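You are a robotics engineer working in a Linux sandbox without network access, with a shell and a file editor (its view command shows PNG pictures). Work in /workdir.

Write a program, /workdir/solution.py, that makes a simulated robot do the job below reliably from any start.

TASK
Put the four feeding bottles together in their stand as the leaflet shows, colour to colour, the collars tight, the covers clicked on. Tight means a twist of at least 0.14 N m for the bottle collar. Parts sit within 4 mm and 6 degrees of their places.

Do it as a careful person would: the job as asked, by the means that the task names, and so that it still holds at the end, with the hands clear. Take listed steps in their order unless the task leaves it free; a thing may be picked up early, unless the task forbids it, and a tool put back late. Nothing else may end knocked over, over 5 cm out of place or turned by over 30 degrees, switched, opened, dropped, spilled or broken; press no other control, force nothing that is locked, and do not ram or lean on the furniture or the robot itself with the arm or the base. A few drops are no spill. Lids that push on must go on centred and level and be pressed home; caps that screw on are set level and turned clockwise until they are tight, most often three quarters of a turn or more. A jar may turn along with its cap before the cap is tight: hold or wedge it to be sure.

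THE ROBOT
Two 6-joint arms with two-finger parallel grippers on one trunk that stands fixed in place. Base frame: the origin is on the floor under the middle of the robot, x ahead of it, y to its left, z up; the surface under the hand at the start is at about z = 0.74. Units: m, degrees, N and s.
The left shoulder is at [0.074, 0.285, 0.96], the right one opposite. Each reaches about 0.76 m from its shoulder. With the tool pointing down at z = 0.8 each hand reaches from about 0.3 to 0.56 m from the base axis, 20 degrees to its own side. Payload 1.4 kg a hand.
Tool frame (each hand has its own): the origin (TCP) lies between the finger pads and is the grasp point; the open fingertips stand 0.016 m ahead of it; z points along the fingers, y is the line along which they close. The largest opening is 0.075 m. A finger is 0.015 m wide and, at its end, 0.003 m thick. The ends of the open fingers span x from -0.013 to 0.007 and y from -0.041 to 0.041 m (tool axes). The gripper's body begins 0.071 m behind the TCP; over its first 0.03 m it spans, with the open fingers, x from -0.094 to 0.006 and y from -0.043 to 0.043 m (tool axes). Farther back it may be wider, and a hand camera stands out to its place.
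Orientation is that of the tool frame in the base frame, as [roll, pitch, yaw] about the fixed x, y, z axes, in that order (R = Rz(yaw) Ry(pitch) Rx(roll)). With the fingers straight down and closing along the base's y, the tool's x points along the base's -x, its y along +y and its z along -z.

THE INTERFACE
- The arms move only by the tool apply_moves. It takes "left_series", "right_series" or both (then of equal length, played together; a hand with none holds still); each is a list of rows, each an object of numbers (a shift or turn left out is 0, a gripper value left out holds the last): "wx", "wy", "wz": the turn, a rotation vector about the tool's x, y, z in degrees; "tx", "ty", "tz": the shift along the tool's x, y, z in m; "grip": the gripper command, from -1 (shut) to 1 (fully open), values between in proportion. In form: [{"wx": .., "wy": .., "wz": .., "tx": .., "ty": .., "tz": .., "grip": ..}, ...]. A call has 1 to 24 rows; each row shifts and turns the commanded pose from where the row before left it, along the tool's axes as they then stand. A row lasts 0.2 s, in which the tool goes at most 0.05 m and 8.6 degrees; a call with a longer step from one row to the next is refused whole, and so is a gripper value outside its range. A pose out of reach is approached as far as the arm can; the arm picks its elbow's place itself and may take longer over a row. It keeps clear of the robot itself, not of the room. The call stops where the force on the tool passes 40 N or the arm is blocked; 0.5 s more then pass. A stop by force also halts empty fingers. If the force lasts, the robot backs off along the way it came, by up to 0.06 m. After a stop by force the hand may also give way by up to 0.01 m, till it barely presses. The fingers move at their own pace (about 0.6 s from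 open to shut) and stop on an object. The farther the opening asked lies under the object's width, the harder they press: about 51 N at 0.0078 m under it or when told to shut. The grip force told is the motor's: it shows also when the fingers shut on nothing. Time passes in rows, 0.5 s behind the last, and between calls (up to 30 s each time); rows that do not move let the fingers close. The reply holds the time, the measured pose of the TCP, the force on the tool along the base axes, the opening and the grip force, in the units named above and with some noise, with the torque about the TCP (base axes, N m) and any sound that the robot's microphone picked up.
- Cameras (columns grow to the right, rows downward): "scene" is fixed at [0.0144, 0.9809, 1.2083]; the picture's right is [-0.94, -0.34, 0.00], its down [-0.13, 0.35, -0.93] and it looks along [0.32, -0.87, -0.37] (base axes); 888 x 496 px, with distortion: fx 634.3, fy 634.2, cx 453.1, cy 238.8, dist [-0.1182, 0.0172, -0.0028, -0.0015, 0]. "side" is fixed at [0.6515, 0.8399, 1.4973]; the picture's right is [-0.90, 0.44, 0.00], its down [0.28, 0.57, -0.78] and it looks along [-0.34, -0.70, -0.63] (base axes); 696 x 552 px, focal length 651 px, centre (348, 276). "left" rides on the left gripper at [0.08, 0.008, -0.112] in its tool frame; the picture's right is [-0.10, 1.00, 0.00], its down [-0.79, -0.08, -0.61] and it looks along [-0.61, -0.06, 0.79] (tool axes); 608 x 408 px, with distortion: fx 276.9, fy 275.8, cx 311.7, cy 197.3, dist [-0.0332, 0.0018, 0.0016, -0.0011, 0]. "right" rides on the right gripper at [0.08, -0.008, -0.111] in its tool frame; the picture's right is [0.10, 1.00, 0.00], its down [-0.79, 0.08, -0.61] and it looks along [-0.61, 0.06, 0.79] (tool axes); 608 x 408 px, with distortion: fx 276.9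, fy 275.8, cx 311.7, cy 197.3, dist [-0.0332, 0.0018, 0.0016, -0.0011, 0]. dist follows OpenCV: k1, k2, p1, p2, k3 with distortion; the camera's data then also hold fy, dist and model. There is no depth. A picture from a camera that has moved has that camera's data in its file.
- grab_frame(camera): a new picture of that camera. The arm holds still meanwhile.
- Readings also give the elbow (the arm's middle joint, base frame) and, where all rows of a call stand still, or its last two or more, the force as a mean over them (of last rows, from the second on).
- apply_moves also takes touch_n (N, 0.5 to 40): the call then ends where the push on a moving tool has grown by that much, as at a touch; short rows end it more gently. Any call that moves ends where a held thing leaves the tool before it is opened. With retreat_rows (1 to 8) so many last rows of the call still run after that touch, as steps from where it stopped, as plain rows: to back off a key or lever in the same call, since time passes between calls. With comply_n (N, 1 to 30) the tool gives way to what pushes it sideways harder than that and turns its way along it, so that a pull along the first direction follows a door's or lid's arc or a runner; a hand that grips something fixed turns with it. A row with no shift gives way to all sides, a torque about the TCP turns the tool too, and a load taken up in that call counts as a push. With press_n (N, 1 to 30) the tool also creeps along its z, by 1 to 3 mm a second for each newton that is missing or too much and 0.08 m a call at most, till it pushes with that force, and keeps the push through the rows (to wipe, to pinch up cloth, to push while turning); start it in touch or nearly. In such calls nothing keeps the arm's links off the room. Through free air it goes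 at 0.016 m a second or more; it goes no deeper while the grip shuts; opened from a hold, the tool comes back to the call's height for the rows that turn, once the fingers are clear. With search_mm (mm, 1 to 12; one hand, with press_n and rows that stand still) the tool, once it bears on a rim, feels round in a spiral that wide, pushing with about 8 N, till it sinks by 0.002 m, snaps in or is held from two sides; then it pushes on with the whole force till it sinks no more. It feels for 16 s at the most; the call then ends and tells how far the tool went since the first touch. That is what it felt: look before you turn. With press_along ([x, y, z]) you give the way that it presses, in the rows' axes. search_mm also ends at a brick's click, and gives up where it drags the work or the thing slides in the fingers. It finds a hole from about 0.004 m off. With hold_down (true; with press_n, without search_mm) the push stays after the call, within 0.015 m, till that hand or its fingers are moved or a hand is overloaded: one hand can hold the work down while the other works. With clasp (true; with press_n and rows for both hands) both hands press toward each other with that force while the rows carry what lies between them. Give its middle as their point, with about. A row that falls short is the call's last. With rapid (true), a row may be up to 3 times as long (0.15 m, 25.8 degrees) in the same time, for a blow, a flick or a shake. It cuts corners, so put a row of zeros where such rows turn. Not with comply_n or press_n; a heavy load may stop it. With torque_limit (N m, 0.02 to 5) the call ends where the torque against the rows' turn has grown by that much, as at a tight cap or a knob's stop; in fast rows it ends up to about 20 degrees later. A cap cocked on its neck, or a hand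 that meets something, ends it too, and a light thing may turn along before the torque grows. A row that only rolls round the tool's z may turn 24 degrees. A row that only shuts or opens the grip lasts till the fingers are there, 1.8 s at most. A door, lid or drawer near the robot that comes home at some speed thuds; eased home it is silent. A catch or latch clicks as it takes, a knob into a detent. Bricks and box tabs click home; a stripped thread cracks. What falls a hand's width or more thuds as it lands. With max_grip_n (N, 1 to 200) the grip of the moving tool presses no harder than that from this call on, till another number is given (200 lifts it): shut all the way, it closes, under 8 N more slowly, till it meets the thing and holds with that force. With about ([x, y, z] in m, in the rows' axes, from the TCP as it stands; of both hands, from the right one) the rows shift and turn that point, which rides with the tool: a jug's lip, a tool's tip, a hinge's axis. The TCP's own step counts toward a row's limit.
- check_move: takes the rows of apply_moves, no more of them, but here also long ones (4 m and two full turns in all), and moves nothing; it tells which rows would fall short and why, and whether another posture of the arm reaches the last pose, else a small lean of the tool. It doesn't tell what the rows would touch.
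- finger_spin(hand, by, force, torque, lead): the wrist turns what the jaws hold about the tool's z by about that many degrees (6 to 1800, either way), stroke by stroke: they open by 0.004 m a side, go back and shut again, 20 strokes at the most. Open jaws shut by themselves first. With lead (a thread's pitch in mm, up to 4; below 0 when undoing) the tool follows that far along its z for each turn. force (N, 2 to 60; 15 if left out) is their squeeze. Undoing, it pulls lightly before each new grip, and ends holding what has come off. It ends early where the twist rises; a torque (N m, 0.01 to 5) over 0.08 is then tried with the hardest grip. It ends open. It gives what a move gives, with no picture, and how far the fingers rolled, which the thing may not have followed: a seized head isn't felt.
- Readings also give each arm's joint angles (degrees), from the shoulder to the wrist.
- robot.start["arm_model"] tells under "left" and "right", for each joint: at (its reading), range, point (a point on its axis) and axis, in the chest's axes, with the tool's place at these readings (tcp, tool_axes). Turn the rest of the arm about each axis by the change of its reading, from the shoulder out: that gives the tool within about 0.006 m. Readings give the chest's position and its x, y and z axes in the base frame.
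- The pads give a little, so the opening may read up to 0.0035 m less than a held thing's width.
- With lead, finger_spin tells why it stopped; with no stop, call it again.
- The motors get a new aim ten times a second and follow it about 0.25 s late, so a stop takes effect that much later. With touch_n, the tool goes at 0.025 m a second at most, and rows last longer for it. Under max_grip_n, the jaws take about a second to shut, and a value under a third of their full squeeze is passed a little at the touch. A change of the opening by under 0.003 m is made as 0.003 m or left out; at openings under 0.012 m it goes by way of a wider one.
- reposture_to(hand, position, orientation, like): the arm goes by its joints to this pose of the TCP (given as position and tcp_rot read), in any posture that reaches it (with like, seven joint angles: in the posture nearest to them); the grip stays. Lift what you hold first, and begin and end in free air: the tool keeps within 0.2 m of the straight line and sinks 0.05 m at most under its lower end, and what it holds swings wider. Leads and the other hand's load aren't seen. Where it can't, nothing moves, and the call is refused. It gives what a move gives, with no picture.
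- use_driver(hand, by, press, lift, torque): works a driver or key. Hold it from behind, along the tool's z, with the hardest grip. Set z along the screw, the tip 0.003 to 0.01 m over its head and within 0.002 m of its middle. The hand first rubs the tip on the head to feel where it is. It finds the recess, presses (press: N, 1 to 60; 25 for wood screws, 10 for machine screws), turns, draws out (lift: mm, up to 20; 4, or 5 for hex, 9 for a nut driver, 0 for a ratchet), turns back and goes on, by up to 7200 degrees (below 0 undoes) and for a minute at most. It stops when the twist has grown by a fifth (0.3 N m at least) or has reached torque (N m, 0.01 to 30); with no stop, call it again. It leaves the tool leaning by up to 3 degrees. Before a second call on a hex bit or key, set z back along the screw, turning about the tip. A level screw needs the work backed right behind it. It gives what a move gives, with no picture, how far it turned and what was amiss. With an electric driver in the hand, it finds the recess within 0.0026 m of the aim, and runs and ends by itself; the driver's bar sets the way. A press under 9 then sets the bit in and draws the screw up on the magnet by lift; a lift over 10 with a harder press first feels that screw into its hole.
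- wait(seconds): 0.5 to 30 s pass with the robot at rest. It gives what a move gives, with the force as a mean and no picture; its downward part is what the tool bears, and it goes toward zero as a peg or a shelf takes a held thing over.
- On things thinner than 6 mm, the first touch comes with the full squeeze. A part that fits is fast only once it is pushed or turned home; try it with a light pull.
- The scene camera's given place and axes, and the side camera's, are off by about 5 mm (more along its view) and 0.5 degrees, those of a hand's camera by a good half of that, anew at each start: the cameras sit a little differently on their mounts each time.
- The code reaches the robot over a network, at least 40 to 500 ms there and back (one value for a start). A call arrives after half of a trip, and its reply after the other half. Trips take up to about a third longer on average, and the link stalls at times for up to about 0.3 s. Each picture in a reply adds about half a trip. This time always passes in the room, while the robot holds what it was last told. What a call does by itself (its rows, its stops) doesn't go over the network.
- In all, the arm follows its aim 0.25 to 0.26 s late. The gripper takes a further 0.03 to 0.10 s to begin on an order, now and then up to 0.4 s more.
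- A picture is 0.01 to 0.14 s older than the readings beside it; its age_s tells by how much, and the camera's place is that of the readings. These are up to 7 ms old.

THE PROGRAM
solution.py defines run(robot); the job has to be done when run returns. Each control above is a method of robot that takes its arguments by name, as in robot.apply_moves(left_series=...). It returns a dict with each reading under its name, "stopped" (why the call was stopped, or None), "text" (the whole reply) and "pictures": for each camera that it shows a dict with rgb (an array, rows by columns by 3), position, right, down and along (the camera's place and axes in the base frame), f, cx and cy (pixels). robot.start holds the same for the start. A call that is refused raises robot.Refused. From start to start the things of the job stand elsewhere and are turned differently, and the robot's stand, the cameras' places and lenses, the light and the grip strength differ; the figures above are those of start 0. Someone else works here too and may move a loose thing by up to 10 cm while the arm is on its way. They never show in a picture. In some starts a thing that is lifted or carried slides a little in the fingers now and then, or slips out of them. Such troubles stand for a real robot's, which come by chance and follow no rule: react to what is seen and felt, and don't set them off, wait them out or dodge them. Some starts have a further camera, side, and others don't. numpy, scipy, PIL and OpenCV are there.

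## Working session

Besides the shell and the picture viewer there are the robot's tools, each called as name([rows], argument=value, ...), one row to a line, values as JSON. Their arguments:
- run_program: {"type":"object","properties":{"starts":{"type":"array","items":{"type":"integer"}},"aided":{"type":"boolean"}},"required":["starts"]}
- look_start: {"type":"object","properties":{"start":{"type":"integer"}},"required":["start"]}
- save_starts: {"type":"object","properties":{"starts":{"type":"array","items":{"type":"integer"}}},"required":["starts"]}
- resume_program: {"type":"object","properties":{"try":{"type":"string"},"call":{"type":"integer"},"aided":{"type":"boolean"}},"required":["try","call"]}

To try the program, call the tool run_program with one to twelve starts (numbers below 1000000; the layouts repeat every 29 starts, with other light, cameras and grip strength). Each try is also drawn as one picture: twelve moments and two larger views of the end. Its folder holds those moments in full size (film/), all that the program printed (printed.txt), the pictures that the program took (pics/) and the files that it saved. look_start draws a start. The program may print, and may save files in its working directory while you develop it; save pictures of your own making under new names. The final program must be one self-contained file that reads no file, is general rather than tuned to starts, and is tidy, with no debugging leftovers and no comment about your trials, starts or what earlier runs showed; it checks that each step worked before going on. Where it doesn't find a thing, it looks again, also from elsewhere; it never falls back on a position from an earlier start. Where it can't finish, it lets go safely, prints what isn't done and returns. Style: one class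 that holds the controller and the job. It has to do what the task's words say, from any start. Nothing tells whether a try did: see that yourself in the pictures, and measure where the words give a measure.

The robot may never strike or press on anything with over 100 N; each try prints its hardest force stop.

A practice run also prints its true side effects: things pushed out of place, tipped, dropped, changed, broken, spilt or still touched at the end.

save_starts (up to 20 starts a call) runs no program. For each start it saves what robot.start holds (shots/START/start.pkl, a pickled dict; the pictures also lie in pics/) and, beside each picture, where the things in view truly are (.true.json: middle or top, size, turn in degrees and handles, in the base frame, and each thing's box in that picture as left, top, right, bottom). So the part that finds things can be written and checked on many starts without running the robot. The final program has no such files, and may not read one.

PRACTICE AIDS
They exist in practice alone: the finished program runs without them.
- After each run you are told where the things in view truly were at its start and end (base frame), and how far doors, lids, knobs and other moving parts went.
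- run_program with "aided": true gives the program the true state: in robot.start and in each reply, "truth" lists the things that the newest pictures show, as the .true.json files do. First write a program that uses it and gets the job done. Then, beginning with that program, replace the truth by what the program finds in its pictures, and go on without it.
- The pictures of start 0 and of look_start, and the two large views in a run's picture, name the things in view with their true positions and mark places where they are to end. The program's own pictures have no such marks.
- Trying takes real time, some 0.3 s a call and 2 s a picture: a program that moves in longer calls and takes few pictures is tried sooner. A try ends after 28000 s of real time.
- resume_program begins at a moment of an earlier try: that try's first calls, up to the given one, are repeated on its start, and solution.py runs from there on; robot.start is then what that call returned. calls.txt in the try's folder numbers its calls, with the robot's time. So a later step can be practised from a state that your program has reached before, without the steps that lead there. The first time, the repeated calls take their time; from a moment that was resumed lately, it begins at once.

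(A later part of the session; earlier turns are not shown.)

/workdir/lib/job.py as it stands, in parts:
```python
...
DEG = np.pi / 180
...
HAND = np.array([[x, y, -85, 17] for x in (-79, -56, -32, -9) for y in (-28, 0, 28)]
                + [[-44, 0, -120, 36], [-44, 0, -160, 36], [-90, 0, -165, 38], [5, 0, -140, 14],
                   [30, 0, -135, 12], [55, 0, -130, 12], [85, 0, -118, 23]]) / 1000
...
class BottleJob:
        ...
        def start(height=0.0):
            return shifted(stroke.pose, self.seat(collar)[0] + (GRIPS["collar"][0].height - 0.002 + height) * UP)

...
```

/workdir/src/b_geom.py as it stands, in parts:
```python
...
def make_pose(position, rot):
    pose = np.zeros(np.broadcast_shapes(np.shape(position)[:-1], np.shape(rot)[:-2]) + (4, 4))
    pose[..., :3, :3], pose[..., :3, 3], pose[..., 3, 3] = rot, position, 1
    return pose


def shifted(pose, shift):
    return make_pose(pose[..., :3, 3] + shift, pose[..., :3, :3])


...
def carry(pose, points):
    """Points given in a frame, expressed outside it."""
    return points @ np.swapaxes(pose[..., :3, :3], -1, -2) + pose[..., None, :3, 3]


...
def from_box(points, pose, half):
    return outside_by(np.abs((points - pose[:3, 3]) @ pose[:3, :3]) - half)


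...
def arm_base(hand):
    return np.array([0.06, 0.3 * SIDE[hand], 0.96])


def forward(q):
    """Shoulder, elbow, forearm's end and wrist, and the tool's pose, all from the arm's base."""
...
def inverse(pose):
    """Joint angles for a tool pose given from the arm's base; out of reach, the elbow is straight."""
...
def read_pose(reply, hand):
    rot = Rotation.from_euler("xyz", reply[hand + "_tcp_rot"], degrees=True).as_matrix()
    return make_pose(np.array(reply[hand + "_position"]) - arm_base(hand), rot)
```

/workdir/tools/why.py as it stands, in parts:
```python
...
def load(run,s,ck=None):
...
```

View /workdir/start0/pics/000_side.png

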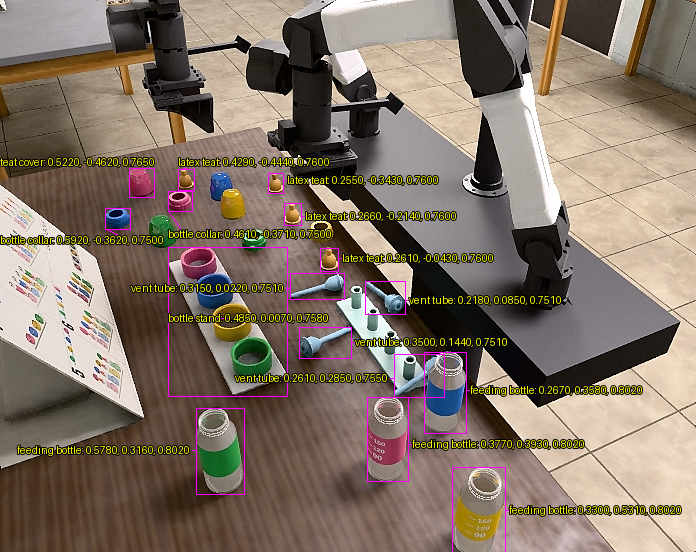

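```bash
cd /workdir; ls runs/028_start31 | head -30; ls runs/028_start31/film; cat tools/lg.sh; cat tools/ev.py; cat tools/mont.py; for s in 35 37 41 31 40 51 30 55 50 53; do echo == $s; grep -E "^TROUBLE|^END" runs/028_start$s/log.txt | cut -c1-170 | awk '{c[$0]++; if(c[$0]==1) o[n++]=$0} END{for(i=0;i<n;i++) print c[o[i]], o[i]}' | head -14; done
```

```text
calls.txt
ck_1052.pkl
ck_1060.pkl
ck_1067.pkl
ck_115.pkl
ck_144.pkl
ck_173.pkl
ck_197.pkl
ck_222.pkl
ck_249.pkl
ck_275.pkl
ck_306.pkl
ck_340.pkl
ck_375.pkl
ck_419.pkl
ck_483.pkl
ck_489.pkl
ck_50.pkl
ck_535.pkl
ck_604.pkl
ck_616.pkl
ck_622.pkl
ck_628.pkl
ck_697.pkl
ck_733.pkl
ck_768.pkl
ck_815.pkl
ck_82.pkl
ck_825.pkl
ck_831.pkl
00_0s.png
01_54s.png
02_94s.png
03_181s.png
04_302s.png
05_417s.png
06_640s.png
07_834s.png
08_1033s.png
09_1280s.png
10_1519s.png
11_1791s.png
#!/bin/bash
# short log: lg.sh run [from] [to]
sed -E 's/(left|right)_series/\1/g; s/, /,/g; s/ +/ /g; s/max_grip_n/G/' /workdir/runs/$1/log.txt | sed -n "${2:-1},${3:-\$}p" | cut -c1-${W:-230}
"""ev.py run_start:frame:name ... : the picture, its paint and the edge search for a part, from the saved job state"""
import sys;sys.path.insert(0,'/workdir/tools')
from edges import *
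def at(run,k):
    s=int(run.split('start')[1])
    class Rb: start=pickle.load(open(f'/workdir/shots/{s%29}/start.pkl','rb'))
    J=Dev(Rb());J.keep=0;J.log=print;d=pickle.load(open(f'/workdir/runs/{run}/d/{k:03d}.pkl','rb'));J.unpack(d['job']);J.reply=d['r']
    return J,d
if __name__=='__main__':
    ims=[]
    for a in sys.argv[1:]:
        run,k,name=a.split(':');J,d=at(run,int(k));v=J.open_view(d['cam'],d['pic']);J.track(v);p=[p for p in J.parts if J.nm(p).startswith(name)][0]
        print(a,p.foot*1e3,p.axis,'m%.2f s%.2f'%(p.match,p.share),'rack hue',J.arms[d['cam']].rack_hue);ims+=edge_im(J,v,p,int(os.environ.get('K',3)),int(os.environ.get('H',70)))
    cv2.imwrite('/workdir/v/a.jpg',mont(ims,4))
import sys,cv2,numpy as np
def mont(ims,cols,w=None):
    if w: ims=[cv2.resize(i,(w,int(i.shape[0]*w/i.shape[1])),interpolation=cv2.INTER_AREA if w<i.shape[1] else cv2.INTER_CUBIC) for i in ims]
    W=max(i.shape[1] for i in ims);rows=[]
    for k in range(0,len(ims),cols):
        o=np.zeros((max(i.shape[0] for i in ims[k:k+cols]),cols*W,3),np.uint8)
        for j,i in enumerate(ims[k:k+cols]): o[:i.shape[0],j*W:j*W+i.shape[1]]=i
        rows.append(o)
    return np.vstack(rows)
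if __name__=='__main__':
    # mont.py out cols width [crop=x0,y0,x1,y1] files
    out,cols,w=sys.argv[1],int(sys.argv[2]),int(sys.argv[3]);ims=[];c=None
    for f in sys.argv[4:]:
        if f.startswith('crop='): c=list(map(int,f[5:].split(','))) if f[5:] else None;continue
        i=cv2.imread(f)
        if c: i=i[c[1]:c[3],c[0]:c[2]]
        i=mont([i],1,w);t=f[-14:-4];cv2.putText(i,t,(4,14),0,0.45,(0,0,0),3);cv2.putText(i,t,(4,14),0,0.45,(0,255,255),1);ims.append(i)
    cv2.imwrite(out,mont(ims,cols))
== 35
1 TROUBLE teat1y RuntimeError('it does not go down on its place') ['bring', 'put']
1 TROUBLE teat3y RuntimeError('the teat does not sit in its place') ['bring', 'verify', 'verify']
2 TROUBLE collar0p RuntimeError('it does not go down on its place') ['bring', 'put']
1 TROUBLE cover1b RuntimeError('the hand cannot put it there') ['bring', 'put']
1 TROUBLE cover1b RuntimeError('the right hand does not get to its place') ['bring', 'put', 'settle']
1 TROUBLE cover1b RuntimeError('the cover does not sit in its place') ['click', 'verify', 'verify']
2 TROUBLE cover2y RuntimeError('the hand cannot put it there') ['bring', 'put']
1 TROUBLE cover2y RuntimeError('it does not go down on its place') ['bring', 'put']
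1 TROUBLE cover1b RuntimeError('it is not where it was') ['bring', 'pick']
== 37
1 TROUBLE teat1y RuntimeError('it does not show in the fingers') ['bring', 'put', 'check_hold', 'check_hold']
1 TROUBLE collar0p RuntimeError('the right arm was stopped: stopped in row 1 (right hand): the held thing left the tool; the commanded pose is now the measured one') ['brin
3 TROUBLE cover0p RuntimeError('the hand cannot put it there') ['bring', 'put']
1 TROUBLE cover2y RuntimeError('the fingers have missed it') ['bring', 'pick']
8 TROUBLE cover2y RuntimeError('no hand can get it to its place') ['bring']
1 TROUBLE cover0p RuntimeError('it is not where it was') ['bring', 'pick']
1 END t 2426 cpu 260 pics 255 calls 1374 not done ['cover2y']
== 41
1 TROUBLE bottle3g RuntimeError('the left arm was stopped: stopped in row 6 (left hand): the held thing left the tool; the commanded pose is now the measured one') ['bring'
3 TROUBLE cover3g RuntimeError('the hand cannot put it there') ['bring', 'put']
1 END t 1747 cpu 195 pics 232 calls 1221 not done []
== 31
1 TROUBLE teat0y RuntimeError('the teat does not sit in its place') ['bring', 'verify', 'verify']
2 TROUBLE teat0y RuntimeError('the hand cannot put it there') ['bring', 'put']
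3 TROUBLE teat0y RuntimeError('it is not where it was') ['bring', 'pick']
1 TROUBLE teat2y RuntimeError('it does not go down on its place') ['bring', 'put']
2 TROUBLE teat2y RuntimeError('it is nowhere to be seen') []
1 TROUBLE teat0y RuntimeError('the left hand does not get to its place') ['bring', 'pick', 'settle']
2 TROUBLE teat0y RuntimeError('it does not show in the fingers') ['bring', 'put', 'check_hold', 'check_hold']
1 TROUBLE collar0p RuntimeError('the left arm was stopped: stopped in row 6 (left hand): the arm was blocked (hand on something outside); the commanded pose is now the meas
3 TROUBLE collar0p RuntimeError('it is not where it was') ['bring', 'pick']
1 TROUBLE collar3g RuntimeError('it is not where it was') ['bring', 'pick']
2 TROUBLE collar3g RuntimeError('it is nowhere to be seen') []
2 TROUBLE collar0p RuntimeError('the right arm was stopped: stopped in row 3 (right hand): the force on the tool passed its limit at 40 N (the readings are from after the s
3 TROUBLE collar0p RuntimeError('the right arm was stopped: stopped in row 4 (right hand): the force on the tool passed its limit at 40 N (the readings are from after the s
1 END t 1791 cpu 460 pics 290 calls 1077 not done ['teat0y', 'teat2y', 'collar0p', 'collar1b', 'collar2y', 'collar3g', 'cover0p', 'cover1b', 'cover2y', 'cover3g']
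== 40
1 TROUBLE bottle0p RuntimeError('there is no room to set it down') ['bring', 'make_way', 'lay_down']
1 TROUBLE vent1p RuntimeError('the hand cannot put it there') ['bring', 'put']
1 TROUBLE vent1p RuntimeError('the right arm was stopped: stopped in row 4 (right hand): the held thing left the tool; the commanded pose is now the measured one') ['bring'
1 TROUBLE vent1p RuntimeError('it is not where it was') ['bring', 'pick']
1 TROUBLE vent1p RuntimeError('it does not go down on its place') ['bring', 'put']
1 TROUBLE teat3y RuntimeError('it does not go down on its place') ['bring', 'put']
1 TROUBLE teat0y RuntimeError('it does not go down on its place') ['bring', 'put']
1 TROUBLE collar0p RuntimeError('it does not go down on its place') ['bring', 'put']
2 TROUBLE collar3g RuntimeError('it does not go down on its place') ['bring', 'put']
1 END t 2196 cpu 321 pics 309 calls 1458 not done []
== 51
1 TROUBLE vent2p RuntimeError('it does not go down on its place') ['bring', 'put']
1 TROUBLE vent1p RuntimeError('the vent does not sit in its place') ['bring', 'verify', 'verify']
1 TROUBLE vent0p RuntimeError('the left hand does not get to its place') ['bring', 'put', 'settle']
1 TROUBLE vent3p RuntimeError('the left arm was stopped: stopped in row 1 (left hand): the force on the tool passed its limit at 42 N (the readings are from after the stop)
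1 TROUBLE cover3g RuntimeError('it does not go down on its place') ['bring', 'put']
1 END t 2029 cpu 266 pics 232 calls 1209 not done []
== 30
1 TROUBLE vent0p RuntimeError('it does not go down on its place') ['bring', 'put']
1 TROUBLE vent1p RuntimeError('the fingers have missed it') ['bring', 'pick']
1 END t 2027 cpu 233 pics 206 calls 1060 not done []
== 55
1 TROUBLE teat1y RuntimeError('the teat does not sit in its place') ['bring', 'verify', 'verify']
9 TROUBLE cover2y RuntimeError('it does not show in the fingers') ['bring', 'pick', 'check_hold', 'check_hold']
1 TROUBLE cover1b RuntimeError('the cover does not sit in its place') ['click', 'verify', 'verify']
1 TROUBLE cover1b RuntimeError('it is not where it was') ['bring', 'pick']
1 TROUBLE cover1b RuntimeError('it does not go down on its place') ['bring', 'put']
1 TROUBLE cover1b RuntimeError('it does not show in the fingers') ['bring', 'put', 'check_hold', 'check_hold']
5 TROUBLE cover1b RuntimeError('it has not clicked') ['click']
1 END t 2021 cpu 242 pics 305 calls 1496 not done ['cover1b', 'cover2y']
== 50
2 TROUBLE teat3y RuntimeError('it does not show in the fingers') ['bring', 'put', 'check_hold', 'check_hold']
1 TROUBLE collar1b RuntimeError('it does not go down on its place') ['bring', 'put']
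1 END t 2097 cpu 257 pics 247 calls 1230 not done []
== 53
1 TROUBLE teat2y RuntimeError('it does not go down on its place') ['bring', 'put']
1 TROUBLE teat3y RuntimeError('the teat does not sit in its place') ['bring', 'verify', 'verify']
1 TROUBLE teat1y RuntimeError('the teat does not sit in its place') ['bring', 'verify', 'verify']
1 TROUBLE teat1y RuntimeError('it does not show in the fingers') ['bring', 'put', 'check_hold', 'check_hold']
1 TROUBLE teat0y RuntimeError('it does not show in the fingers') ['bring', 'pick', 'check_hold', 'check_hold']
1 TROUBLE collar3g RuntimeError('it does not show in the fingers') ['bring', 'pick', 'check_hold', 'check_hold']
1 END t 1964 cpu 259 pics 249 calls 1250 not done []
```

```bash
cd /workdir; W=260 tools/lg.sh 028_start31 985 1030
```

```text
 #811 1225.9 left=2 [0.502,0.4055,0.7744] [-157.1,-21.3,-135.1] F[1.9,0.9,-1.5] T[0.32,-0.55,0.02] g20.5/8
 LETGO teat0y [ 1.46 268.33 -103.49] [ 64.11 69.69 -32.15]
 #812 1226.9 left=1 G=200 [0.5062,0.4074,0.7774] [-156.6,-20.0,-135.4] F[-3.6,-3.2,-1.2] T[0.4,-0.64,-0.05] g45.8/0
 #813 1227.7 left=4 [0.5033,0.4045,0.7848] [-156.8,-20.9,-135.1] F[-3.8,-3.2,-1.3] T[0.31,-0.58,-0.02] g45.5/0 left hand out of reach,approached as far as the arm can: row 1 (row 1: joint 4 at its end (1 is at the shoulder); short by 0.01 m and 0.0 degrees) le
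 look 207 #814 left teay92
 #815 1230.2 wait seconds=0.5 [0.5031,0.4055,0.7853] [-156.8,-20.9,-135.0] F[1.8,0.1,-2.3] T[0.27,-0.52,-0.04] g45.5/0 [0.2203,-0.52,1.0226] [180.0,10.3,125.0] F[1.1,-0.5,0.0] T[0.01,0.0,-0.01] g45.8/0
CHECKPOINT 815 815
STEP collar0p ring pink setbacks 0 t 1230 cpu 273 [ 377.8 -262.04 739.95] [0. 0. 1.]
 PLAN 3.1 collar0p left h11 z [ 0.34 -0.59 -0.74] lean 42 None cpu 1.3
 #816 1232.7 left=1 G=200 [0.5024,0.404,0.7853] [-157.0,-21.1,-135.1] F[1.2,0.0,-0.8] T[0.2,-0.47,-0.02] g63.7/0
 #817 1233.9 left=24 [0.4973,0.4013,0.8111] [-157.2,-21.2,-135.0] F[2.4,0.8,-1.7] T[0.24,-0.49,0.01] g63.7/0 left hand out of reach,approached as far as the arm can: row 1 (row 1: joint 4 at its end (1 is at the shoulder); short by 0.012 m and 1.0 degrees) lef
 #818 1235.5 left=5 [0.4581,0.2469,0.8543] [-151.8,-25.9,-153.2] F[4.6,3.0,1.2] T[-0.07,0.03,0.09] g63.7/0
 look 208 #819 left rinp95 rinb87 riny100 ring94 botp4 botb53 boty89 botg94 venp8 venp44 teay0 teay84 covp89 FOUND:teat2y[567. -19. 788.]
 #820 1242.8 left=24 [0.4324,-0.0251,0.8635] [-145.4,21.6,171.2] F[3.4,7.6,12.4] T[-0.32,0.26,-0.06] g63.4/0
 #821 1247.4 left=20 [0.413,-0.2685,0.8852] [-178.2,57.7,124.7] F[-1.4,13.4,11.9] T[-0.08,0.3,-0.24] g63.2/0
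 #822 1249.5 left=6 [0.4153,-0.266,0.8922] [178.3,59.5,122.0] F[-2.4,9.9,0.0] T[-0.02,-0.05,0.04] g63.4/0 stops so far: 1 stopped in row 6 (left hand): the arm was blocked (hand on something outside); the commanded pose is now the measured one stops so far=1
TROUBLE collar0p RuntimeError('the left arm was stopped: stopped in row 6 (left hand): the arm was blocked (hand on something outside); the commanded pose is now the measured one') ['bring','pick','settle','glide','go']
 #823 1250.6 wait seconds=0.5 [0.4138,-0.2655,0.8911] [178.8,59.0,122.1] F[-3.3,8.9,0.9] T[0.0,-0.06,0.02] g63.4/0 [0.2204,-0.52,1.0226] [180.0,10.3,125.0] F[-0.5,0.7,0.6] T[-0.01,0.03,0.03] g45.8/0 stops so far: 1 stops so far=1
 #824 1251.7 left=3 [0.4097,-0.2682,0.9258] [-179.1,57.5,122.5] F[0.7,0.6,-0.9] T[0.03,-0.04,-0.01] g63.7/0 stops so far: 1 stops so far=1
 #825 1252.8 wait seconds=0.5 [0.4096,-0.2683,0.926] [-179.1,57.5,122.5] F[0.4,0.2,-0.8] T[0.05,-0.07,0.0] g63.7/0 [0.2204,-0.52,1.0226] [180.0,10.3,125.0] F[0.5,0.8,-1.1] T[0.01,0.01,0.01] g45.8/0 stops so far: 1 stops so far=1
CHECKPOINT 825 825
STEP collar0p ring pink setbacks 1 t 1253 cpu 277 [ 377.84 -262.07 739.95] [0. 0. 1.]
 PLAN 3.1 collar0p left h11 z [ 0.34 -0.59 -0.74] lean 42 None cpu 1.4
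 #826 1255.1 left=1 G=200 [0.4095,-0.2684,0.9262] [-179.1,57.5,122.5] F[1.1,0.5,-0.1] T[0.02,-0.04,-0.03] g63.7/0 stops so far: 1 stops so far=1
 #827 1256.5 left=4 [0.3469,-0.2409,0.8263] [-174.8,47.1,121.9] F[2.9,-4.6,-0.7] T[0.02,0.01,-0.01] g63.7/0 stops so far: 1 stops so far=1
 look 209 #828 left colp75 colb64 colg0 covb82 covy0 covg0 LOST:cover3g[ 474. -238. 740.]
TROUBLE collar0p RuntimeError('it is not where it was') ['bring','pick']
 #829 1260.7 wait seconds=0.5 [0.3473,-0.2407,0.8262] [-174.8,47.1,121.9] F[0.7,-2.3,-0.6] T[0.02,0.04,0.01] g63.7/0 [0.2204,-0.52,1.0226] [180.0,10.3,125.0] F[0.3,0.4,-0.2] T[0.01,0.02,0.04] g45.8/0 stops so far: 1 stops so far=1
 #830 1262.0 left=4 [0.3482,-0.2429,0.881] [-174.8,47.8,121.9] F[-1.2,1.5,-1.3] T[-0.07,-0.04,-0.07] g63.7/0 stops so far: 1 stops so far=1
 #831 1263.1 wait seconds=0.5 [0.349,-0.2422,0.8805] [-174.8,47.7,122.0] F[0.0,0.2,0.2] T[-0.01,0.02,-0.01] g63.7/0 [0.2204,-0.52,1.0226] [180.0,10.3,125.0] F[0.5,-0.2,-0.2] T[0.0,-0.02,0.01] g45.8/0 stops so far: 1 stops so far=1
CHECKPOINT 831 831
STEP collar0p ring pink setbacks 2 t 1263 cpu 281 [ 333.56 -300.22 740. ] [0. 0. 1.]
 PLAN 3.3 collar0p left h11 z [ 0.12 -0.7 -0.71] lean 45 None cpu 1.2
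 #832 1265.1 left=1 G=200 [0.3491,-0.2423,0.8807] [-174.7,47.8,122.0] F[-0.5,-0.2,-0.3] T[-0.02,-0.03,0.01] g63.7/0 stops so far: 1 stops so far=1
 #833 1266.5 left=4 [0.3242,-0.2675,0.8254] [-178.1,50.5,99.8] F[-0.1,0.2,1.1] T[0.0,0.01,0.02] g63.7/0 stops so far: 1 stops so far=1
 look 210 #834 left colp64 colb0 colg0 covb81 covy0 covg0 LOST:collar3g[ 507. -330. 740.]
 #835 1268.1 left=4 [0.3276,-0.2956,0.8036] [-178.3,50.9,99.5] F[-2.6,5.4,0.9] T[-0.02,-0.04,-0.07] g63.7/0 stops so far: 1 stops so far=1
 #836 1268.9 left=1 [0.3294,-0.2953,0.8015] [-178.2,50.5,99.9] F[-0.7,3.7,0.9] T[0.02,-0.02,-0.04] g63.7/0 stops so far: 1 stops so far=1
 #837 1269.6 left=1 [0.3282,-0.2949,0.7969] [-178.1,50.2,100.2] F[-3.9,7.9,1.5] T[-0.1,-0.06,-0.04] g63.7/0 stops so far: 1 stops so far=1
 look 211 #838 left colp0 colb0 colg0 covb49 covg0 LOST:collar0p[ 334. -299. 740.]
TROUBLE collar0p RuntimeError('it is not where it was') ['bring','pick']
 #839 1272.0 wait seconds=0.5 [0.3286,-0.2948,0.7972] [-178.1,50.2,100.2] F[-0.6,2.0,1.4] T[-0.01,-0.03,0.0] g63.7/0 [0.2204,-0.52,1.0226] [180.0,10.3,125.0] F[0.2,0.3,1.2] T[0.0,-0.01,-0.01] g45.8/0 stops so far: 1 stops so far=1
 #840 1273.4 left=4 [0.3299,-0.2942,0.847] [-178.0,50.1,100.3] F[1.1,-1.3,-1.7] T[-0.04,-0.01,0.01] g63.7/0 stops so far: 1 stops so far=1
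 #841 1274.4 wait seconds=0.5 [0.3299,-0.2942,0.8467] [-178.0,50.1,100.3] F[-0.4,0.2,-0.5] T[-0.03,-0.03,-0.03] g63.7/0 [0.2204,-0.52,1.0226] [180.0,10.3,125.0] F[0.2,-0.1,-0.2] T[0.02,0.01,0.0] g45.8/0 stops so far: 1 stops so far=1
CHECKPOINT 841 841
STEP collar3g ring green setbacks 0 t 1274 cpu 284 [ 506.74 -330.32 739.93] [0. 0. 1.]
```

```bash
cd /workdir; cat runs/028_start31/printed.txt | tail -40 | cut -c1-220; ls runs/028_start31/*.png runs/028_start31/*.txt runs/028_start31/*.json 2>/dev/null
```

```text
The teat for the blue ring: the teat does not sit in its place.
The teat for the blue ring: the hand cannot put it there.
The left hand is not free yet: the hand cannot put it there.
The left hand is not free yet: the left hand does not get to its place.
The teat for the blue ring: it is not where it was.
The teat for the yellow ring: it does not go down on its place.
The teat for the yellow ring: it is nowhere to be seen.
The teat for the blue ring: the left hand does not get to its place.
The teat for the blue ring: it is not where it was.
The teat for the blue ring: it is not where it was.
The teat for the yellow ring: it is nowhere to be seen.
The teat for the blue ring: it does not show in the fingers.
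The teat for the blue ring: the hand cannot put it there.
The left hand is not free yet: the hand cannot put it there.
The teat for the blue ring: it does not show in the fingers.
The collar for the pink ring: the left arm was stopped: stopped in row 6 (left hand): the arm was blocked (hand on something outside); the commanded pose is now the measured one.
The collar for the pink ring: it is not where it was.
The collar for the pink ring: it is not where it was.
The collar for the green ring: it is not where it was.
The collar for the green ring: it is nowhere to be seen.
The collar for the pink ring: it is not where it was.
The collar for the pink ring: the right arm was stopped: stopped in row 3 (right hand): the force on the tool passed its limit at 40 N (the readings are from after the stop); the commanded pose is now the measured one.
The collar for the pink ring: the right arm was stopped: stopped in row 4 (right hand): the force on the tool passed its limit at 40 N (the readings are from after the stop); the commanded pose is now the measured one.
The collar for the green ring: it is nowhere to be seen.
The collar for the pink ring: the right arm was stopped: stopped in row 4 (right hand): the force on the tool passed its limit at 40 N (the readings are from after the stop); the commanded pose is now the measured one.
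The collar for the pink ring: the right arm was stopped: stopped in row 3 (right hand): the force on the tool passed its limit at 40 N (the readings are from after the stop); the commanded pose is now the measured one.
The collar for the pink ring: the right arm was stopped: stopped in row 4 (right hand): the force on the tool passed its limit at 40 N (the readings are from after the stop); the commanded pose is now the measured one.
Not done: a yellow teat, a yellow teat, a pink collar, a blue collar, a yellow collar, a green collar, a pink cover, a blue cover, a yellow cover, a green cover.
runs/028_start31/calls.txt
runs/028_start31/film.png
runs/028_start31/log.txt
runs/028_start31/printed.txt
```

```bash
cd /workdir; grep -E "^  #(80[5-9]|81[0-8]) " runs/028_start31/log.txt | cut -c1-900; echo; grep -c "out of reach" runs/028_start*/log.txt; grep -h "out of reach" runs/028_start*/log.txt | grep -oE "\(row [0-9]+: [^;]*" | sed -E 's/row [0-9]+//' | sort | uniq -c
```

```text
  #805 1221.2 left_series=1 [0.4996, 0.4047, 0.7705] [-157.4, -21.7, -135.2] F[-2.7, -3.2, -1.7] T[0.29, -0.58, 0.02] g20.5/8 left hand out of reach, approached as far as the arm can: row 1 (row 1: joint 4 at its end (1 is at the shoulder); short by 0.008 m and 0.0 degrees) left hand out of reach, approached as far as the arm can=row 1 (row 1: joint 4 at its end (1 is at the shoulder); short by 0.008 m and 0.0 degrees)
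  #806 1222.0 left_series=1 [0.5042, 0.4068, 0.7749] [-156.8, -20.4, -135.6] F[-1.8, -2.9, -2.3] T[0.27, -0.61, -0.02] g20.5/8
  #807 1222.7 left_series=1 [0.5042, 0.4067, 0.7748] [-156.8, -20.4, -135.5] F[-1.9, -2.0, -1.3] T[0.32, -0.63, -0.02] g20.5/7
  #808 1223.5 left_series=1 [0.4984, 0.4035, 0.7738] [-157.6, -21.9, -135.3] F[3.6, 1.5, -2.1] T[0.26, -0.54, -0.05] g20.5/7
  #809 1224.2 left_series=1 [0.5036, 0.4064, 0.7706] [-157.0, -20.6, -135.5] F[-7.0, -4.1, -0.7] T[0.31, -0.57, 0.02] g20.5/8
  #810 1225.0 left_series=1 [0.5035, 0.4066, 0.7703] [-157.0, -20.6, -135.5] F[-5.9, -3.2, -0.9] T[0.29, -0.59, 0.01] g20.5/8 left hand out of reach, approached as far as the arm can: row 1 (row 1: joint 4 at its end (1 is at the shoulder); short by 0.004 m and 1.0 degrees) left hand out of reach, approached as far as the arm can=row 1 (row 1: joint 4 at its end (1 is at the shoulder); short by 0.004 m and 1.0 degrees)
  #811 1225.9 left_series=2 [0.502, 0.4055, 0.7744] [-157.1, -21.3, -135.1] F[1.9, 0.9, -1.5] T[0.32, -0.55, 0.02] g20.5/8
  #812 1226.9 left_series=1 max_grip_n=200 [0.5062, 0.4074, 0.7774] [-156.6, -20.0, -135.4] F[-3.6, -3.2, -1.2] T[0.4, -0.64, -0.05] g45.8/0
  #813 1227.7 left_series=4 [0.5033, 0.4045, 0.7848] [-156.8, -20.9, -135.1] F[-3.8, -3.2, -1.3] T[0.31, -0.58, -0.02] g45.5/0 left hand out of reach, approached as far as the arm can: row 1 (row 1: joint 4 at its end (1 is at the shoulder); short by 0.01 m and 0.0 degrees) left hand out of reach, approached as far as the arm can=row 1 (row 1: joint 4 at its end (1 is at the shoulder); short by 0.01 m and 0.0 degrees)
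  #815 1230.2 wait seconds=0.5 [0.5031, 0.4055, 0.7853] [-156.8, -20.9, -135.0] F[1.8, 0.1, -2.3] T[0.27, -0.52, -0.04] g45.5/0 [0.2203, -0.52, 1.0226] [180.0, 10.3, 125.0] F[1.1, -0.5, 0.0] T[0.01, 0.0, -0.01] g45.8/0
  #816 1232.7 left_series=1 max_grip_n=200 [0.5024, 0.404, 0.7853] [-157.0, -21.1, -135.1] F[1.2, 0.0, -0.8] T[0.2, -0.47, -0.02] g63.7/0
  #817 1233.9 left_series=24 [0.4973, 0.4013, 0.8111] [-157.2, -21.2, -135.0] F[2.4, 0.8, -1.7] T[0.24, -0.49, 0.01] g63.7/0 left hand out of reach, approached as far as the arm can: row 1 (row 1: joint 4 at its end (1 is at the shoulder); short by 0.012 m and 1.0 degrees) left hand out of reach, approached as far as the arm can=row 1 (row 1: joint 4 at its end (1 is at the shoulder); short by 0.012 m and 1.0 degrees)
  #818 1235.5 left_series=5 [0.4581, 0.2469, 0.8543] [-151.8, -25.9, -153.2] F[4.6, 3.0, 1.2] T[-0.07, 0.03, 0.09] g63.7/0

runs/028_start30/log.txt:8
runs/028_start31/log.txt:10
runs/028_start35/log.txt:2
runs/028_start37/log.txt:0
runs/028_start40/log.txt:0
runs/028_start41/log.txt:0
runs/028_start50/log.txt:0
runs/028_start51/log.txt:0
runs/028_start53/log.txt:0
runs/028_start55/log.txt:1
     16 (: joint 4 at its end (1 is at the shoulder)
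     26 (: the arm would meet the robot's body
```

```bash
cd /workdir; python3 - <<'E'
import pickle
s=pickle.load(open('shots/0/start.pkl','rb'))
for j in s['arm_model']['left']['joints'] if 'joints' in s['arm_model']['left'] else []: print(j)
print(s['arm_model']['left'].keys())
E
grep -E "^81[6-8]" runs/028_start31/calls.txt | cut -c1-400; sed -n 1,5p runs/028_start31/calls.txt | cut -c1-300
```

```text
dict_keys(['at', 'range', 'point', 'axis', 'slides', 'tcp', 'tool_axes'])
816 1232.7 s apply_moves
817 1233.9 s apply_moves
818 1235.5 s apply_moves
1 2.2 s apply_moves
2 4.8 s apply_moves
3 4.9 s grab_frame
4 7.8 s apply_moves
5 7.8 s grab_frame
```

```bash
cd /workdir; grep -n -B2 -A2 "out of reach" runs/028_start30/log.txt | sed -E 's/ (left|right) hand out of reach, approached as far as the arm can=.*//' | cut -c1-330 | head -50; grep -n -B1 -A1 "out of reach" runs/028_start35/log.txt runs/028_start55/log.txt -h | sed -E 's/ (left|right) hand out of reach, approached as far as the arm can=.*//' | cut -c1-330 | head -50
```

```text
255-  #212 448.6 right_series=4 [0.2053, -0.1135, 0.7876] [160.3, -3.4, -86.6] F[0.7, 0.0, 1.4] T[-0.04, -0.03, -0.01] g47.3/0
256-  look 55 #213 right venp68 colp93 coly93
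257:  #214 450.9 right_series=2 [0.1981, -0.1145, 0.7705] [160.1, -3.5, -87.0] F[1.4, -0.3, 1.3] T[-0.02, -0.01, 0.02] g47.3/0 right hand out of reach, approached as far as the arm can: row 2 (row 2: the arm would meet the robot's body; short by 0.006 m and 0.0 degrees)
258:  #215 452.1 right_series=1 [0.1978, -0.1151, 0.7701] [160.0, -3.5, -87.0] F[-0.2, 0.0, 1.0] T[-0.01, -0.02, 0.02] g47.3/0 right hand out of reach, approached as far as the arm can: row 1 (row 1: the arm would meet the robot's body; short by 0.007 m and 0.0 degrees)
259:  #216 453.4 right_series=1 [0.1978, -0.1151, 0.7701] [160.0, -3.5, -87.0] F[1.4, -0.9, 1.0] T[-0.01, -0.03, 0.01] g47.3/0 right hand out of reach, approached as far as the arm can: row 1 (row 1: the arm would meet the robot's body; short by 0.006 m and 1.0 degrees)
260:  #217 454.6 right_series=1 [0.1978, -0.1151, 0.7701] [160.0, -3.5, -87.0] F[0.9, -0.6, 0.2] T[-0.03, 0.0, 0.02] g47.3/0 right hand out of reach, approached as far as the arm can: row 1 (row 1: the arm would meet the robot's body; short by 0.006 m and 1.0 degrees)
261:  #218 455.8 right_series=1 [0.1978, -0.1151, 0.7701] [160.0, -3.5, -87.0] F[0.4, 0.4, -1.0] T[-0.01, -0.02, -0.02] g47.3/0 right hand out of reach, approached as far as the arm can: row 1 (row 1: the arm would meet the robot's body; short by 0.007 m and 1.0 degrees)
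262:  #219 457.0 right_series=1 [0.1977, -0.1151, 0.7701] [160.0, -3.5, -87.0] F[-0.2, -0.2, 0.0] T[0.0, -0.04, 0.01] g47.3/0 right hand out of reach, approached as far as the arm can: row 1 (row 1: the arm would meet the robot's body; short by 0.007 m and 1.0 degrees)
263:  #220 458.3 right_series=1 [0.1977, -0.1151, 0.7701] [160.0, -3.5, -87.0] F[0.9, -1.1, 0.5] T[0.01, -0.02, 0.03] g47.3/0 right hand out of reach, approached as far as the arm can: row 1 (row 1: the arm would meet the robot's body; short by 0.006 m and 1.0 degrees)
264:  #221 459.4 right_series=1 [0.1977, -0.1151, 0.7701] [160.0, -3.5, -87.0] F[0.3, 0.3, 0.2] T[-0.04, 0.04, 0.0] g47.3/0 right hand out of reach, approached as far as the arm can: row 1 (row 1: the arm would meet the robot's body; short by 0.006 m and 1.0 degrees)
265-  #222 461.8 right_series=1 max_grip_n=20 [0.1964, -0.1152, 0.769] [159.9, -3.4, -87.2] F[-2.2, -2.6, 1.4] T[0.02, -0.05, 0.04] g32.2/18
266-  #223 463.3 right_series=3 [0.1994, -0.1124, 0.8019] [160.2, -2.9, -87.3] F[-0.6, 0.1, -3.2] T[0.02, -0.04, -0.05] g32.2/16
429-  look 86 #352 left rinp100 rinb100 riny94 ring100 botp87 boty74 botg78 venp62 venp88 venp0 teay0 colp96
430:  #353 563.5 left_series=7 [0.2181, 0.3711, 0.9344] [-180.0, 20.3, -165.7] F[3.3, -0.1, 0.8] T[0.07, -0.05, 0.05] g45.6/0 left hand out of reach, approached as far as the arm can: row 6 (row 6: the arm would meet the robot's body; short by 0.009 m and 1.0 degrees)
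431-  look 87 #354 left rinp94 rinb76 botp93 botb92 boty86 venp85 venp85 teay0
432:  #355 566.0 left_series=6 [0.2182, 0.3711, 0.9344] [-180.0, 20.3, -165.7] F[1.3, 0.2, 0.7] T[0.05, -0.03, 0.01] g45.6/0 left hand out of reach, approached as far as the arm can: row 1 (row 1: the arm would meet the robot's body; short by 0.036 m and 4.0 degrees)
433-  look 88 #356 left rinp94 rinb76 botp93 botb92 boty86 venp85 venp85 teay0
--
1387- HOLD cover1b [11.58 -0.02 24.08] [-48.32  -0.57 -87.55] m0.14 s0.56 g47.3
1388:  #1125 1560.8 right_series=5 [0.2844, -0.245, 0.7679] [179.3, 15.6, -160.2] F[-1.0, -0.5, -1.0] T[0.06, -0.07, -0.05] g46.7/10 right hand out of reach, approached as far as the arm can: row 4 (row 4: the arm would meet the robot's body; short by 0.009 m and 2.0 degrees)
1389-  #1126 1562.2 right_series=4 [0.3366, -0.23, 0.7904] [-180.0, 25.7, -159.8] F[3.0, -0.9, -0.8] T[0.01, 0.07, 0.02] g46.7/10
```

```bash
cd /workdir; cat lib/devtools.py | head -40; cat > /tmp/b.py <<'E'
import sys;sys.path.insert(0,'/workdir/lib')
from devtools import *
np.set_printoptions(precision=3,suppress=True)
for hand,p,r in [('right',[0.1978, -0.1151, 0.7701],[160.0, -3.5, -87.0]),('left',[0.2181, 0.3711, 0.9344],[-180.0, 20.3, -165.7]),('right',[0.2844, -0.245, 0.7679],[179.3, 15.6, -160.2])]:
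    pose=read_pose({hand+'_tcp_rot':r,hand+'_position':p},hand);q=inverse(pose);print(hand,q/DEG)
    pts,tool=forward(q);print(pts+arm_base(hand));T=shifted(tool,arm_base(hand));print('cam',carry(T,np.array([[0.085,0,-0.118]])),'back',carry(T,np.array([[-0.094,0,-0.085]])))
    c=carry(T,HAND[:,:3]);d=from_box(c,make_pose([0,0,0.8],np.eye(3)),np.array([0.17,0.44,0.062]))-HAND[:,3];print(d.min(),HAND[d.argmin()],c[d.argmin()])
E
python3 /tmp/b.py; W=250 tools/lg.sh 028_start35 1372 1395
```

```text
import os
os.environ.setdefault('OPENBLAS_NUM_THREADS','1')
from job import *
import pickle,json,glob
cv2.setNumThreads(1)
np.set_printoptions(suppress=True,linewidth=200,precision=2)
KN={'feeding bottle':'bottle','vent tube':'vent','latex teat':'teat','bottle collar':'collar','teat cover':'cover','bottle stand':'stand'}
def things(s):
    T={}
    for f in sorted(glob.glob(f'/workdir/shots/{s%29}/pics/*.true.json')):
        for t in json.load(open(f))['things']: T[(t['name'],tuple(t['centre']))]=t
    return list(T.values())
def overlay(J,view,k=1.5):
    im=cv2.resize(np.clip(view.rgb,0,255).astype(np.uint8)[...,::-1],None,fx=k,fy=k,interpolation=cv2.INTER_CUBIC)
    cs,_=cv2.findContours(view.covered.astype(np.uint8),cv2.RETR_EXTERNAL,cv2.CHAIN_APPROX_SIMPLE)
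    cv2.polylines(im,[(c*k).astype(np.int32) for c in cs],True,(120,120,0),1)
    for p in J.parts:
        if p.known and not p.lost and p.hand in(None,view.hand):
            l,sh=J.visible_outline(view,p)
            col=(0,255,0) if p.match>.6 else (0,0,255)
            for u in l.pixels: cv2.circle(im,tuple(np.round((u+.5)*k-.5).astype(int)),1 if k>1.6 else 0,col,-1)
            if len(l.pixels)>4: cv2.putText(im,'%s%d'%(p.kind[:3],p.match*100),tuple((l.pixels.mean(0)*k).astype(int)-[18,0]),0,.4,(255,255,255),1)
    return im
def compare(J,T):
    """estimated centres against the truth, after a rigid fit in the plane"""
    A=[];B=[];names=[];miss=[]
    for t in T:
        k=KN.get(t['name'])
        c=[p for p in J.parts if p.kind==k and p.known]
        if not c: continue
        m=[p.foot+p.axis*PROFILES[k][-1,1]/2 for p in c];i=np.argmin(norm(np.array(m)-t['centre']))
        if norm(m[i]-t['centre'])>.035: miss.append(k);continue
        A.append(m[i]);B.append(t['centre']);names.append(k)
    A=np.array(A);B=np.array(B);a=(A-A.mean(0))[:,:2]@[1,1j];b=(B-B.mean(0))[:,:2]@[1,1j];r=(b*a.conj()).sum();r/=abs(r)
    e=np.abs(a*r-b)*1e3
    return 'shift %s turn %.2f err %s'%((B.mean(0)-A.mean(0))*1e3,np.angle(r)/DEG,' '.join('%s%.1f'%(n[0],v) for n,v in zip(names,e)))+' miss %s'%miss
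def armtext(J,h):
    s=J.arms[h].state;sd=np.sqrt(np.diag(J.cov))[J.arms[h].index]
    return '%s base %s %s off %s give %s mount %s %s sd mount %s off %s'%(h,s[0:3]*1e3,s[3:6]/DEG,s[OFFSET]/DEG,s[GIVE],s[MOUNT_SHIFT]*1e3,s[MOUNT_TURN]/DEG,sd[MOUNT_SHIFT]*1e3,sd[OFFSET]/DEG)
right [ 51.564  32.385 119.785  43.852 -12.618 -42.601]
[[ 0.072 -0.284  0.96 ]
 [ 0.16  -0.174  1.183]
 [ 0.264 -0.042  0.994]
 [ 0.252 -0.058  0.923]]
cam [[ 0.242 -0.191  0.886]] back [[ 0.222 -0.015  0.844]]
0.009143909928610985 [-0.079  0.028 -0.085  0.017] [ 0.196 -0.031  0.855]
left [ 25.219 -31.967 137.74   54.265   3.768  10.255]
[[ 0.078  0.309  0.96 ]
 [-0.048  0.249  1.184]
 [ 0.18   0.356  1.175]
 [ 0.203  0.367  1.105]]
cam [[0.101 0.341 1.016]] back [[0.275 0.386 1.047]]
0.13058136390047712 [ 0.085  0.    -0.118  0.023] [0.101 0.341 1.016]
right [ 13.216  10.421 149.114   5.04   -2.463  -6.346]
[[ 0.079 -0.295  0.96 ]
 [ 0.126 -0.285  1.22 ]
 [ 0.264 -0.252  1.011]
 [ 0.283 -0.248  0.94 ]]
cam [[ 0.178 -0.285  0.859]] back [[ 0.348 -0.223  0.875]]
-0.014994777283167011 [ 0.085  0.    -0.118  0.023] [ 0.178 -0.285  0.859]
 #1142 1885.4 left=1 G=200 [0.5967,0.1332,0.884] [-179.9,41.3,110.9] F[-2.2,-0.3,-0.1] T[-0.02,-0.05,-0.02] g59.9/0
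 #1143 1889.2 left=15 [0.5935,0.1257,0.8804] [-178.6,39.4,-149.0] F[-6.9,3.3,-0.6] T[-0.07,-0.04,-0.06] g59.9/0
 look 212 #1144 left rinp94 rinb96 botp90 botb50 boty93 teay61 teay90 teay77 colp92 colb4 coly76
 TRUTH stand [594. 84. 758.] yaw -91 tilt 0; bottle [597. 129. 810.] yaw 19 tilt 0; collar [597. 129. 870.] yaw -117 tilt 0;
 #1145 1891.4 left=3 [0.5929,0.1266,0.9203] [-178.6,39.4,-149.0] F[0.1,-0.1,0.1] T[-0.01,0.0,0.02] g59.9/0
 STROKE left cost 9.1 angle 60 z [ 0.49 0.09 -0.87] lean [ 9. -0.13 0. ]
 #1146 1893.0 left=1 G=200 [0.593,0.1266,0.9204] [-178.6,39.4,-149.0] F[-1.0,0.1,0.3] T[-0.01,0.02,0.0] g59.9/0
 #1147 1894.4 left=3 [0.595,0.1279,0.9222] [-178.1,30.2,-169.1] F[1.5,-0.4,0.8] T[0.02,0.01,0.02] g59.9/0
 look 213 #1148 left rinp95 rinb88 riny90 ring100 botp95 botb30 boty90 botg64 teay85 teay86 teay76 colp91 colb94 coly84 colg93
 TRUTH stand [594. 84. 758.] yaw -91 tilt 0; bottle [597. 129. 810.] yaw 19 tilt 0; collar [597. 129. 870.] yaw -117 tilt 0;
 #1149 1896.2 left=1 [0.5939,0.1277,0.9106] [-178.8,29.9,-169.3] F[5.8,-2.2,2.2] T[-0.04,0.13,-0.05] g59.9/0
 #1150 1897.7 left=3 [0.5946,0.1295,0.8819] [-178.6,30.0,-169.0] F[1.7,-0.1,0.1] T[-0.02,0.02,-0.03] g59.9/0
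 #1151 1899.0 left=1 G=40 [0.5953,0.1295,0.8831] [-178.4,30.2,-169.0] F[-3.4,0.9,0.6] T[0.05,-0.03,0.0] g46.5/36
 #1152 1901.2 left=6 [0.5919,0.1281,0.8762] [-178.9,29.4,-169.6] F[-5.1,2.2,13.4] T[0.07,0.02,-0.04] g46.5/36
 #1153 1903.2 left=6 [0.5934,0.1062,0.878] [172.4,30.4,-174.5] F[-2.4,4.9,14.6] T[0.23,-0.09,-0.03] g46.5/36
 #1154 1906.5 left=19 torque_limit=0.25 [0.5985,0.1098,0.8844] [171.4,30.6,171.1] F[0.7,0.7,0.7] T[0.05,-0.07,0.07] g46.5/35 stopped in row 7 (left hand): the torque grew by the amount asked; the commanded pose is now the measured one
 #1155 1908.5 left=6 [0.592,0.1063,0.8778] [172.1,29.0,170.7] F[0.7,3.4,16.6] T[0.25,-0.18,0.09] g46.5/30
 #1156 1914.1 left=14 torque_limit=0.25 [0.5937,0.1083,0.8785] [175.1,24.7,128.0] F[3.9,2.2,16.1] T[0.19,-0.15,0.24] g46.5/29
 #1157 1915.9 left=5 [0.593,0.1314,0.8762] [-179.5,30.1,129.7] F[1.4,-0.6,15.1] T[-0.04,0.04,0.03] g46.5/30
 #1158 1917.7 left=5 [0.5955,0.1301,0.8819] [-179.0,31.4,129.9] F[2.8,-0.9,-0.5] T[-0.01,-0.06,0.0] g46.5/30
 #1159 1918.9 left=1 G=200 [0.594,0.1298,0.8813] [-178.8,31.1,130.0] F[-2.8,-0.7,-0.7] T[-0.02,-0.08,-0.03] g60.5/0
 #1160 1921.5 left=9 [0.59,0.1248,0.8768] [-178.4,28.9,-169.6] F[-7.2,3.2,-1.4] T[-0.02,-0.03,-0.12] g60.5/0
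 look 214 #1161 left rinp96 rinb46 riny97 ring93 botp92 botb53 boty83 botg75 teay76 teay67 teay83 colp91 colb89 coly82 colg65
 TRUTH stand [594. 84. 758.] yaw -91 tilt 0; bottle [597. 129. 810.] yaw -22 tilt 0; collar [597. 129. 870.] yaw -176 tilt 0;
```

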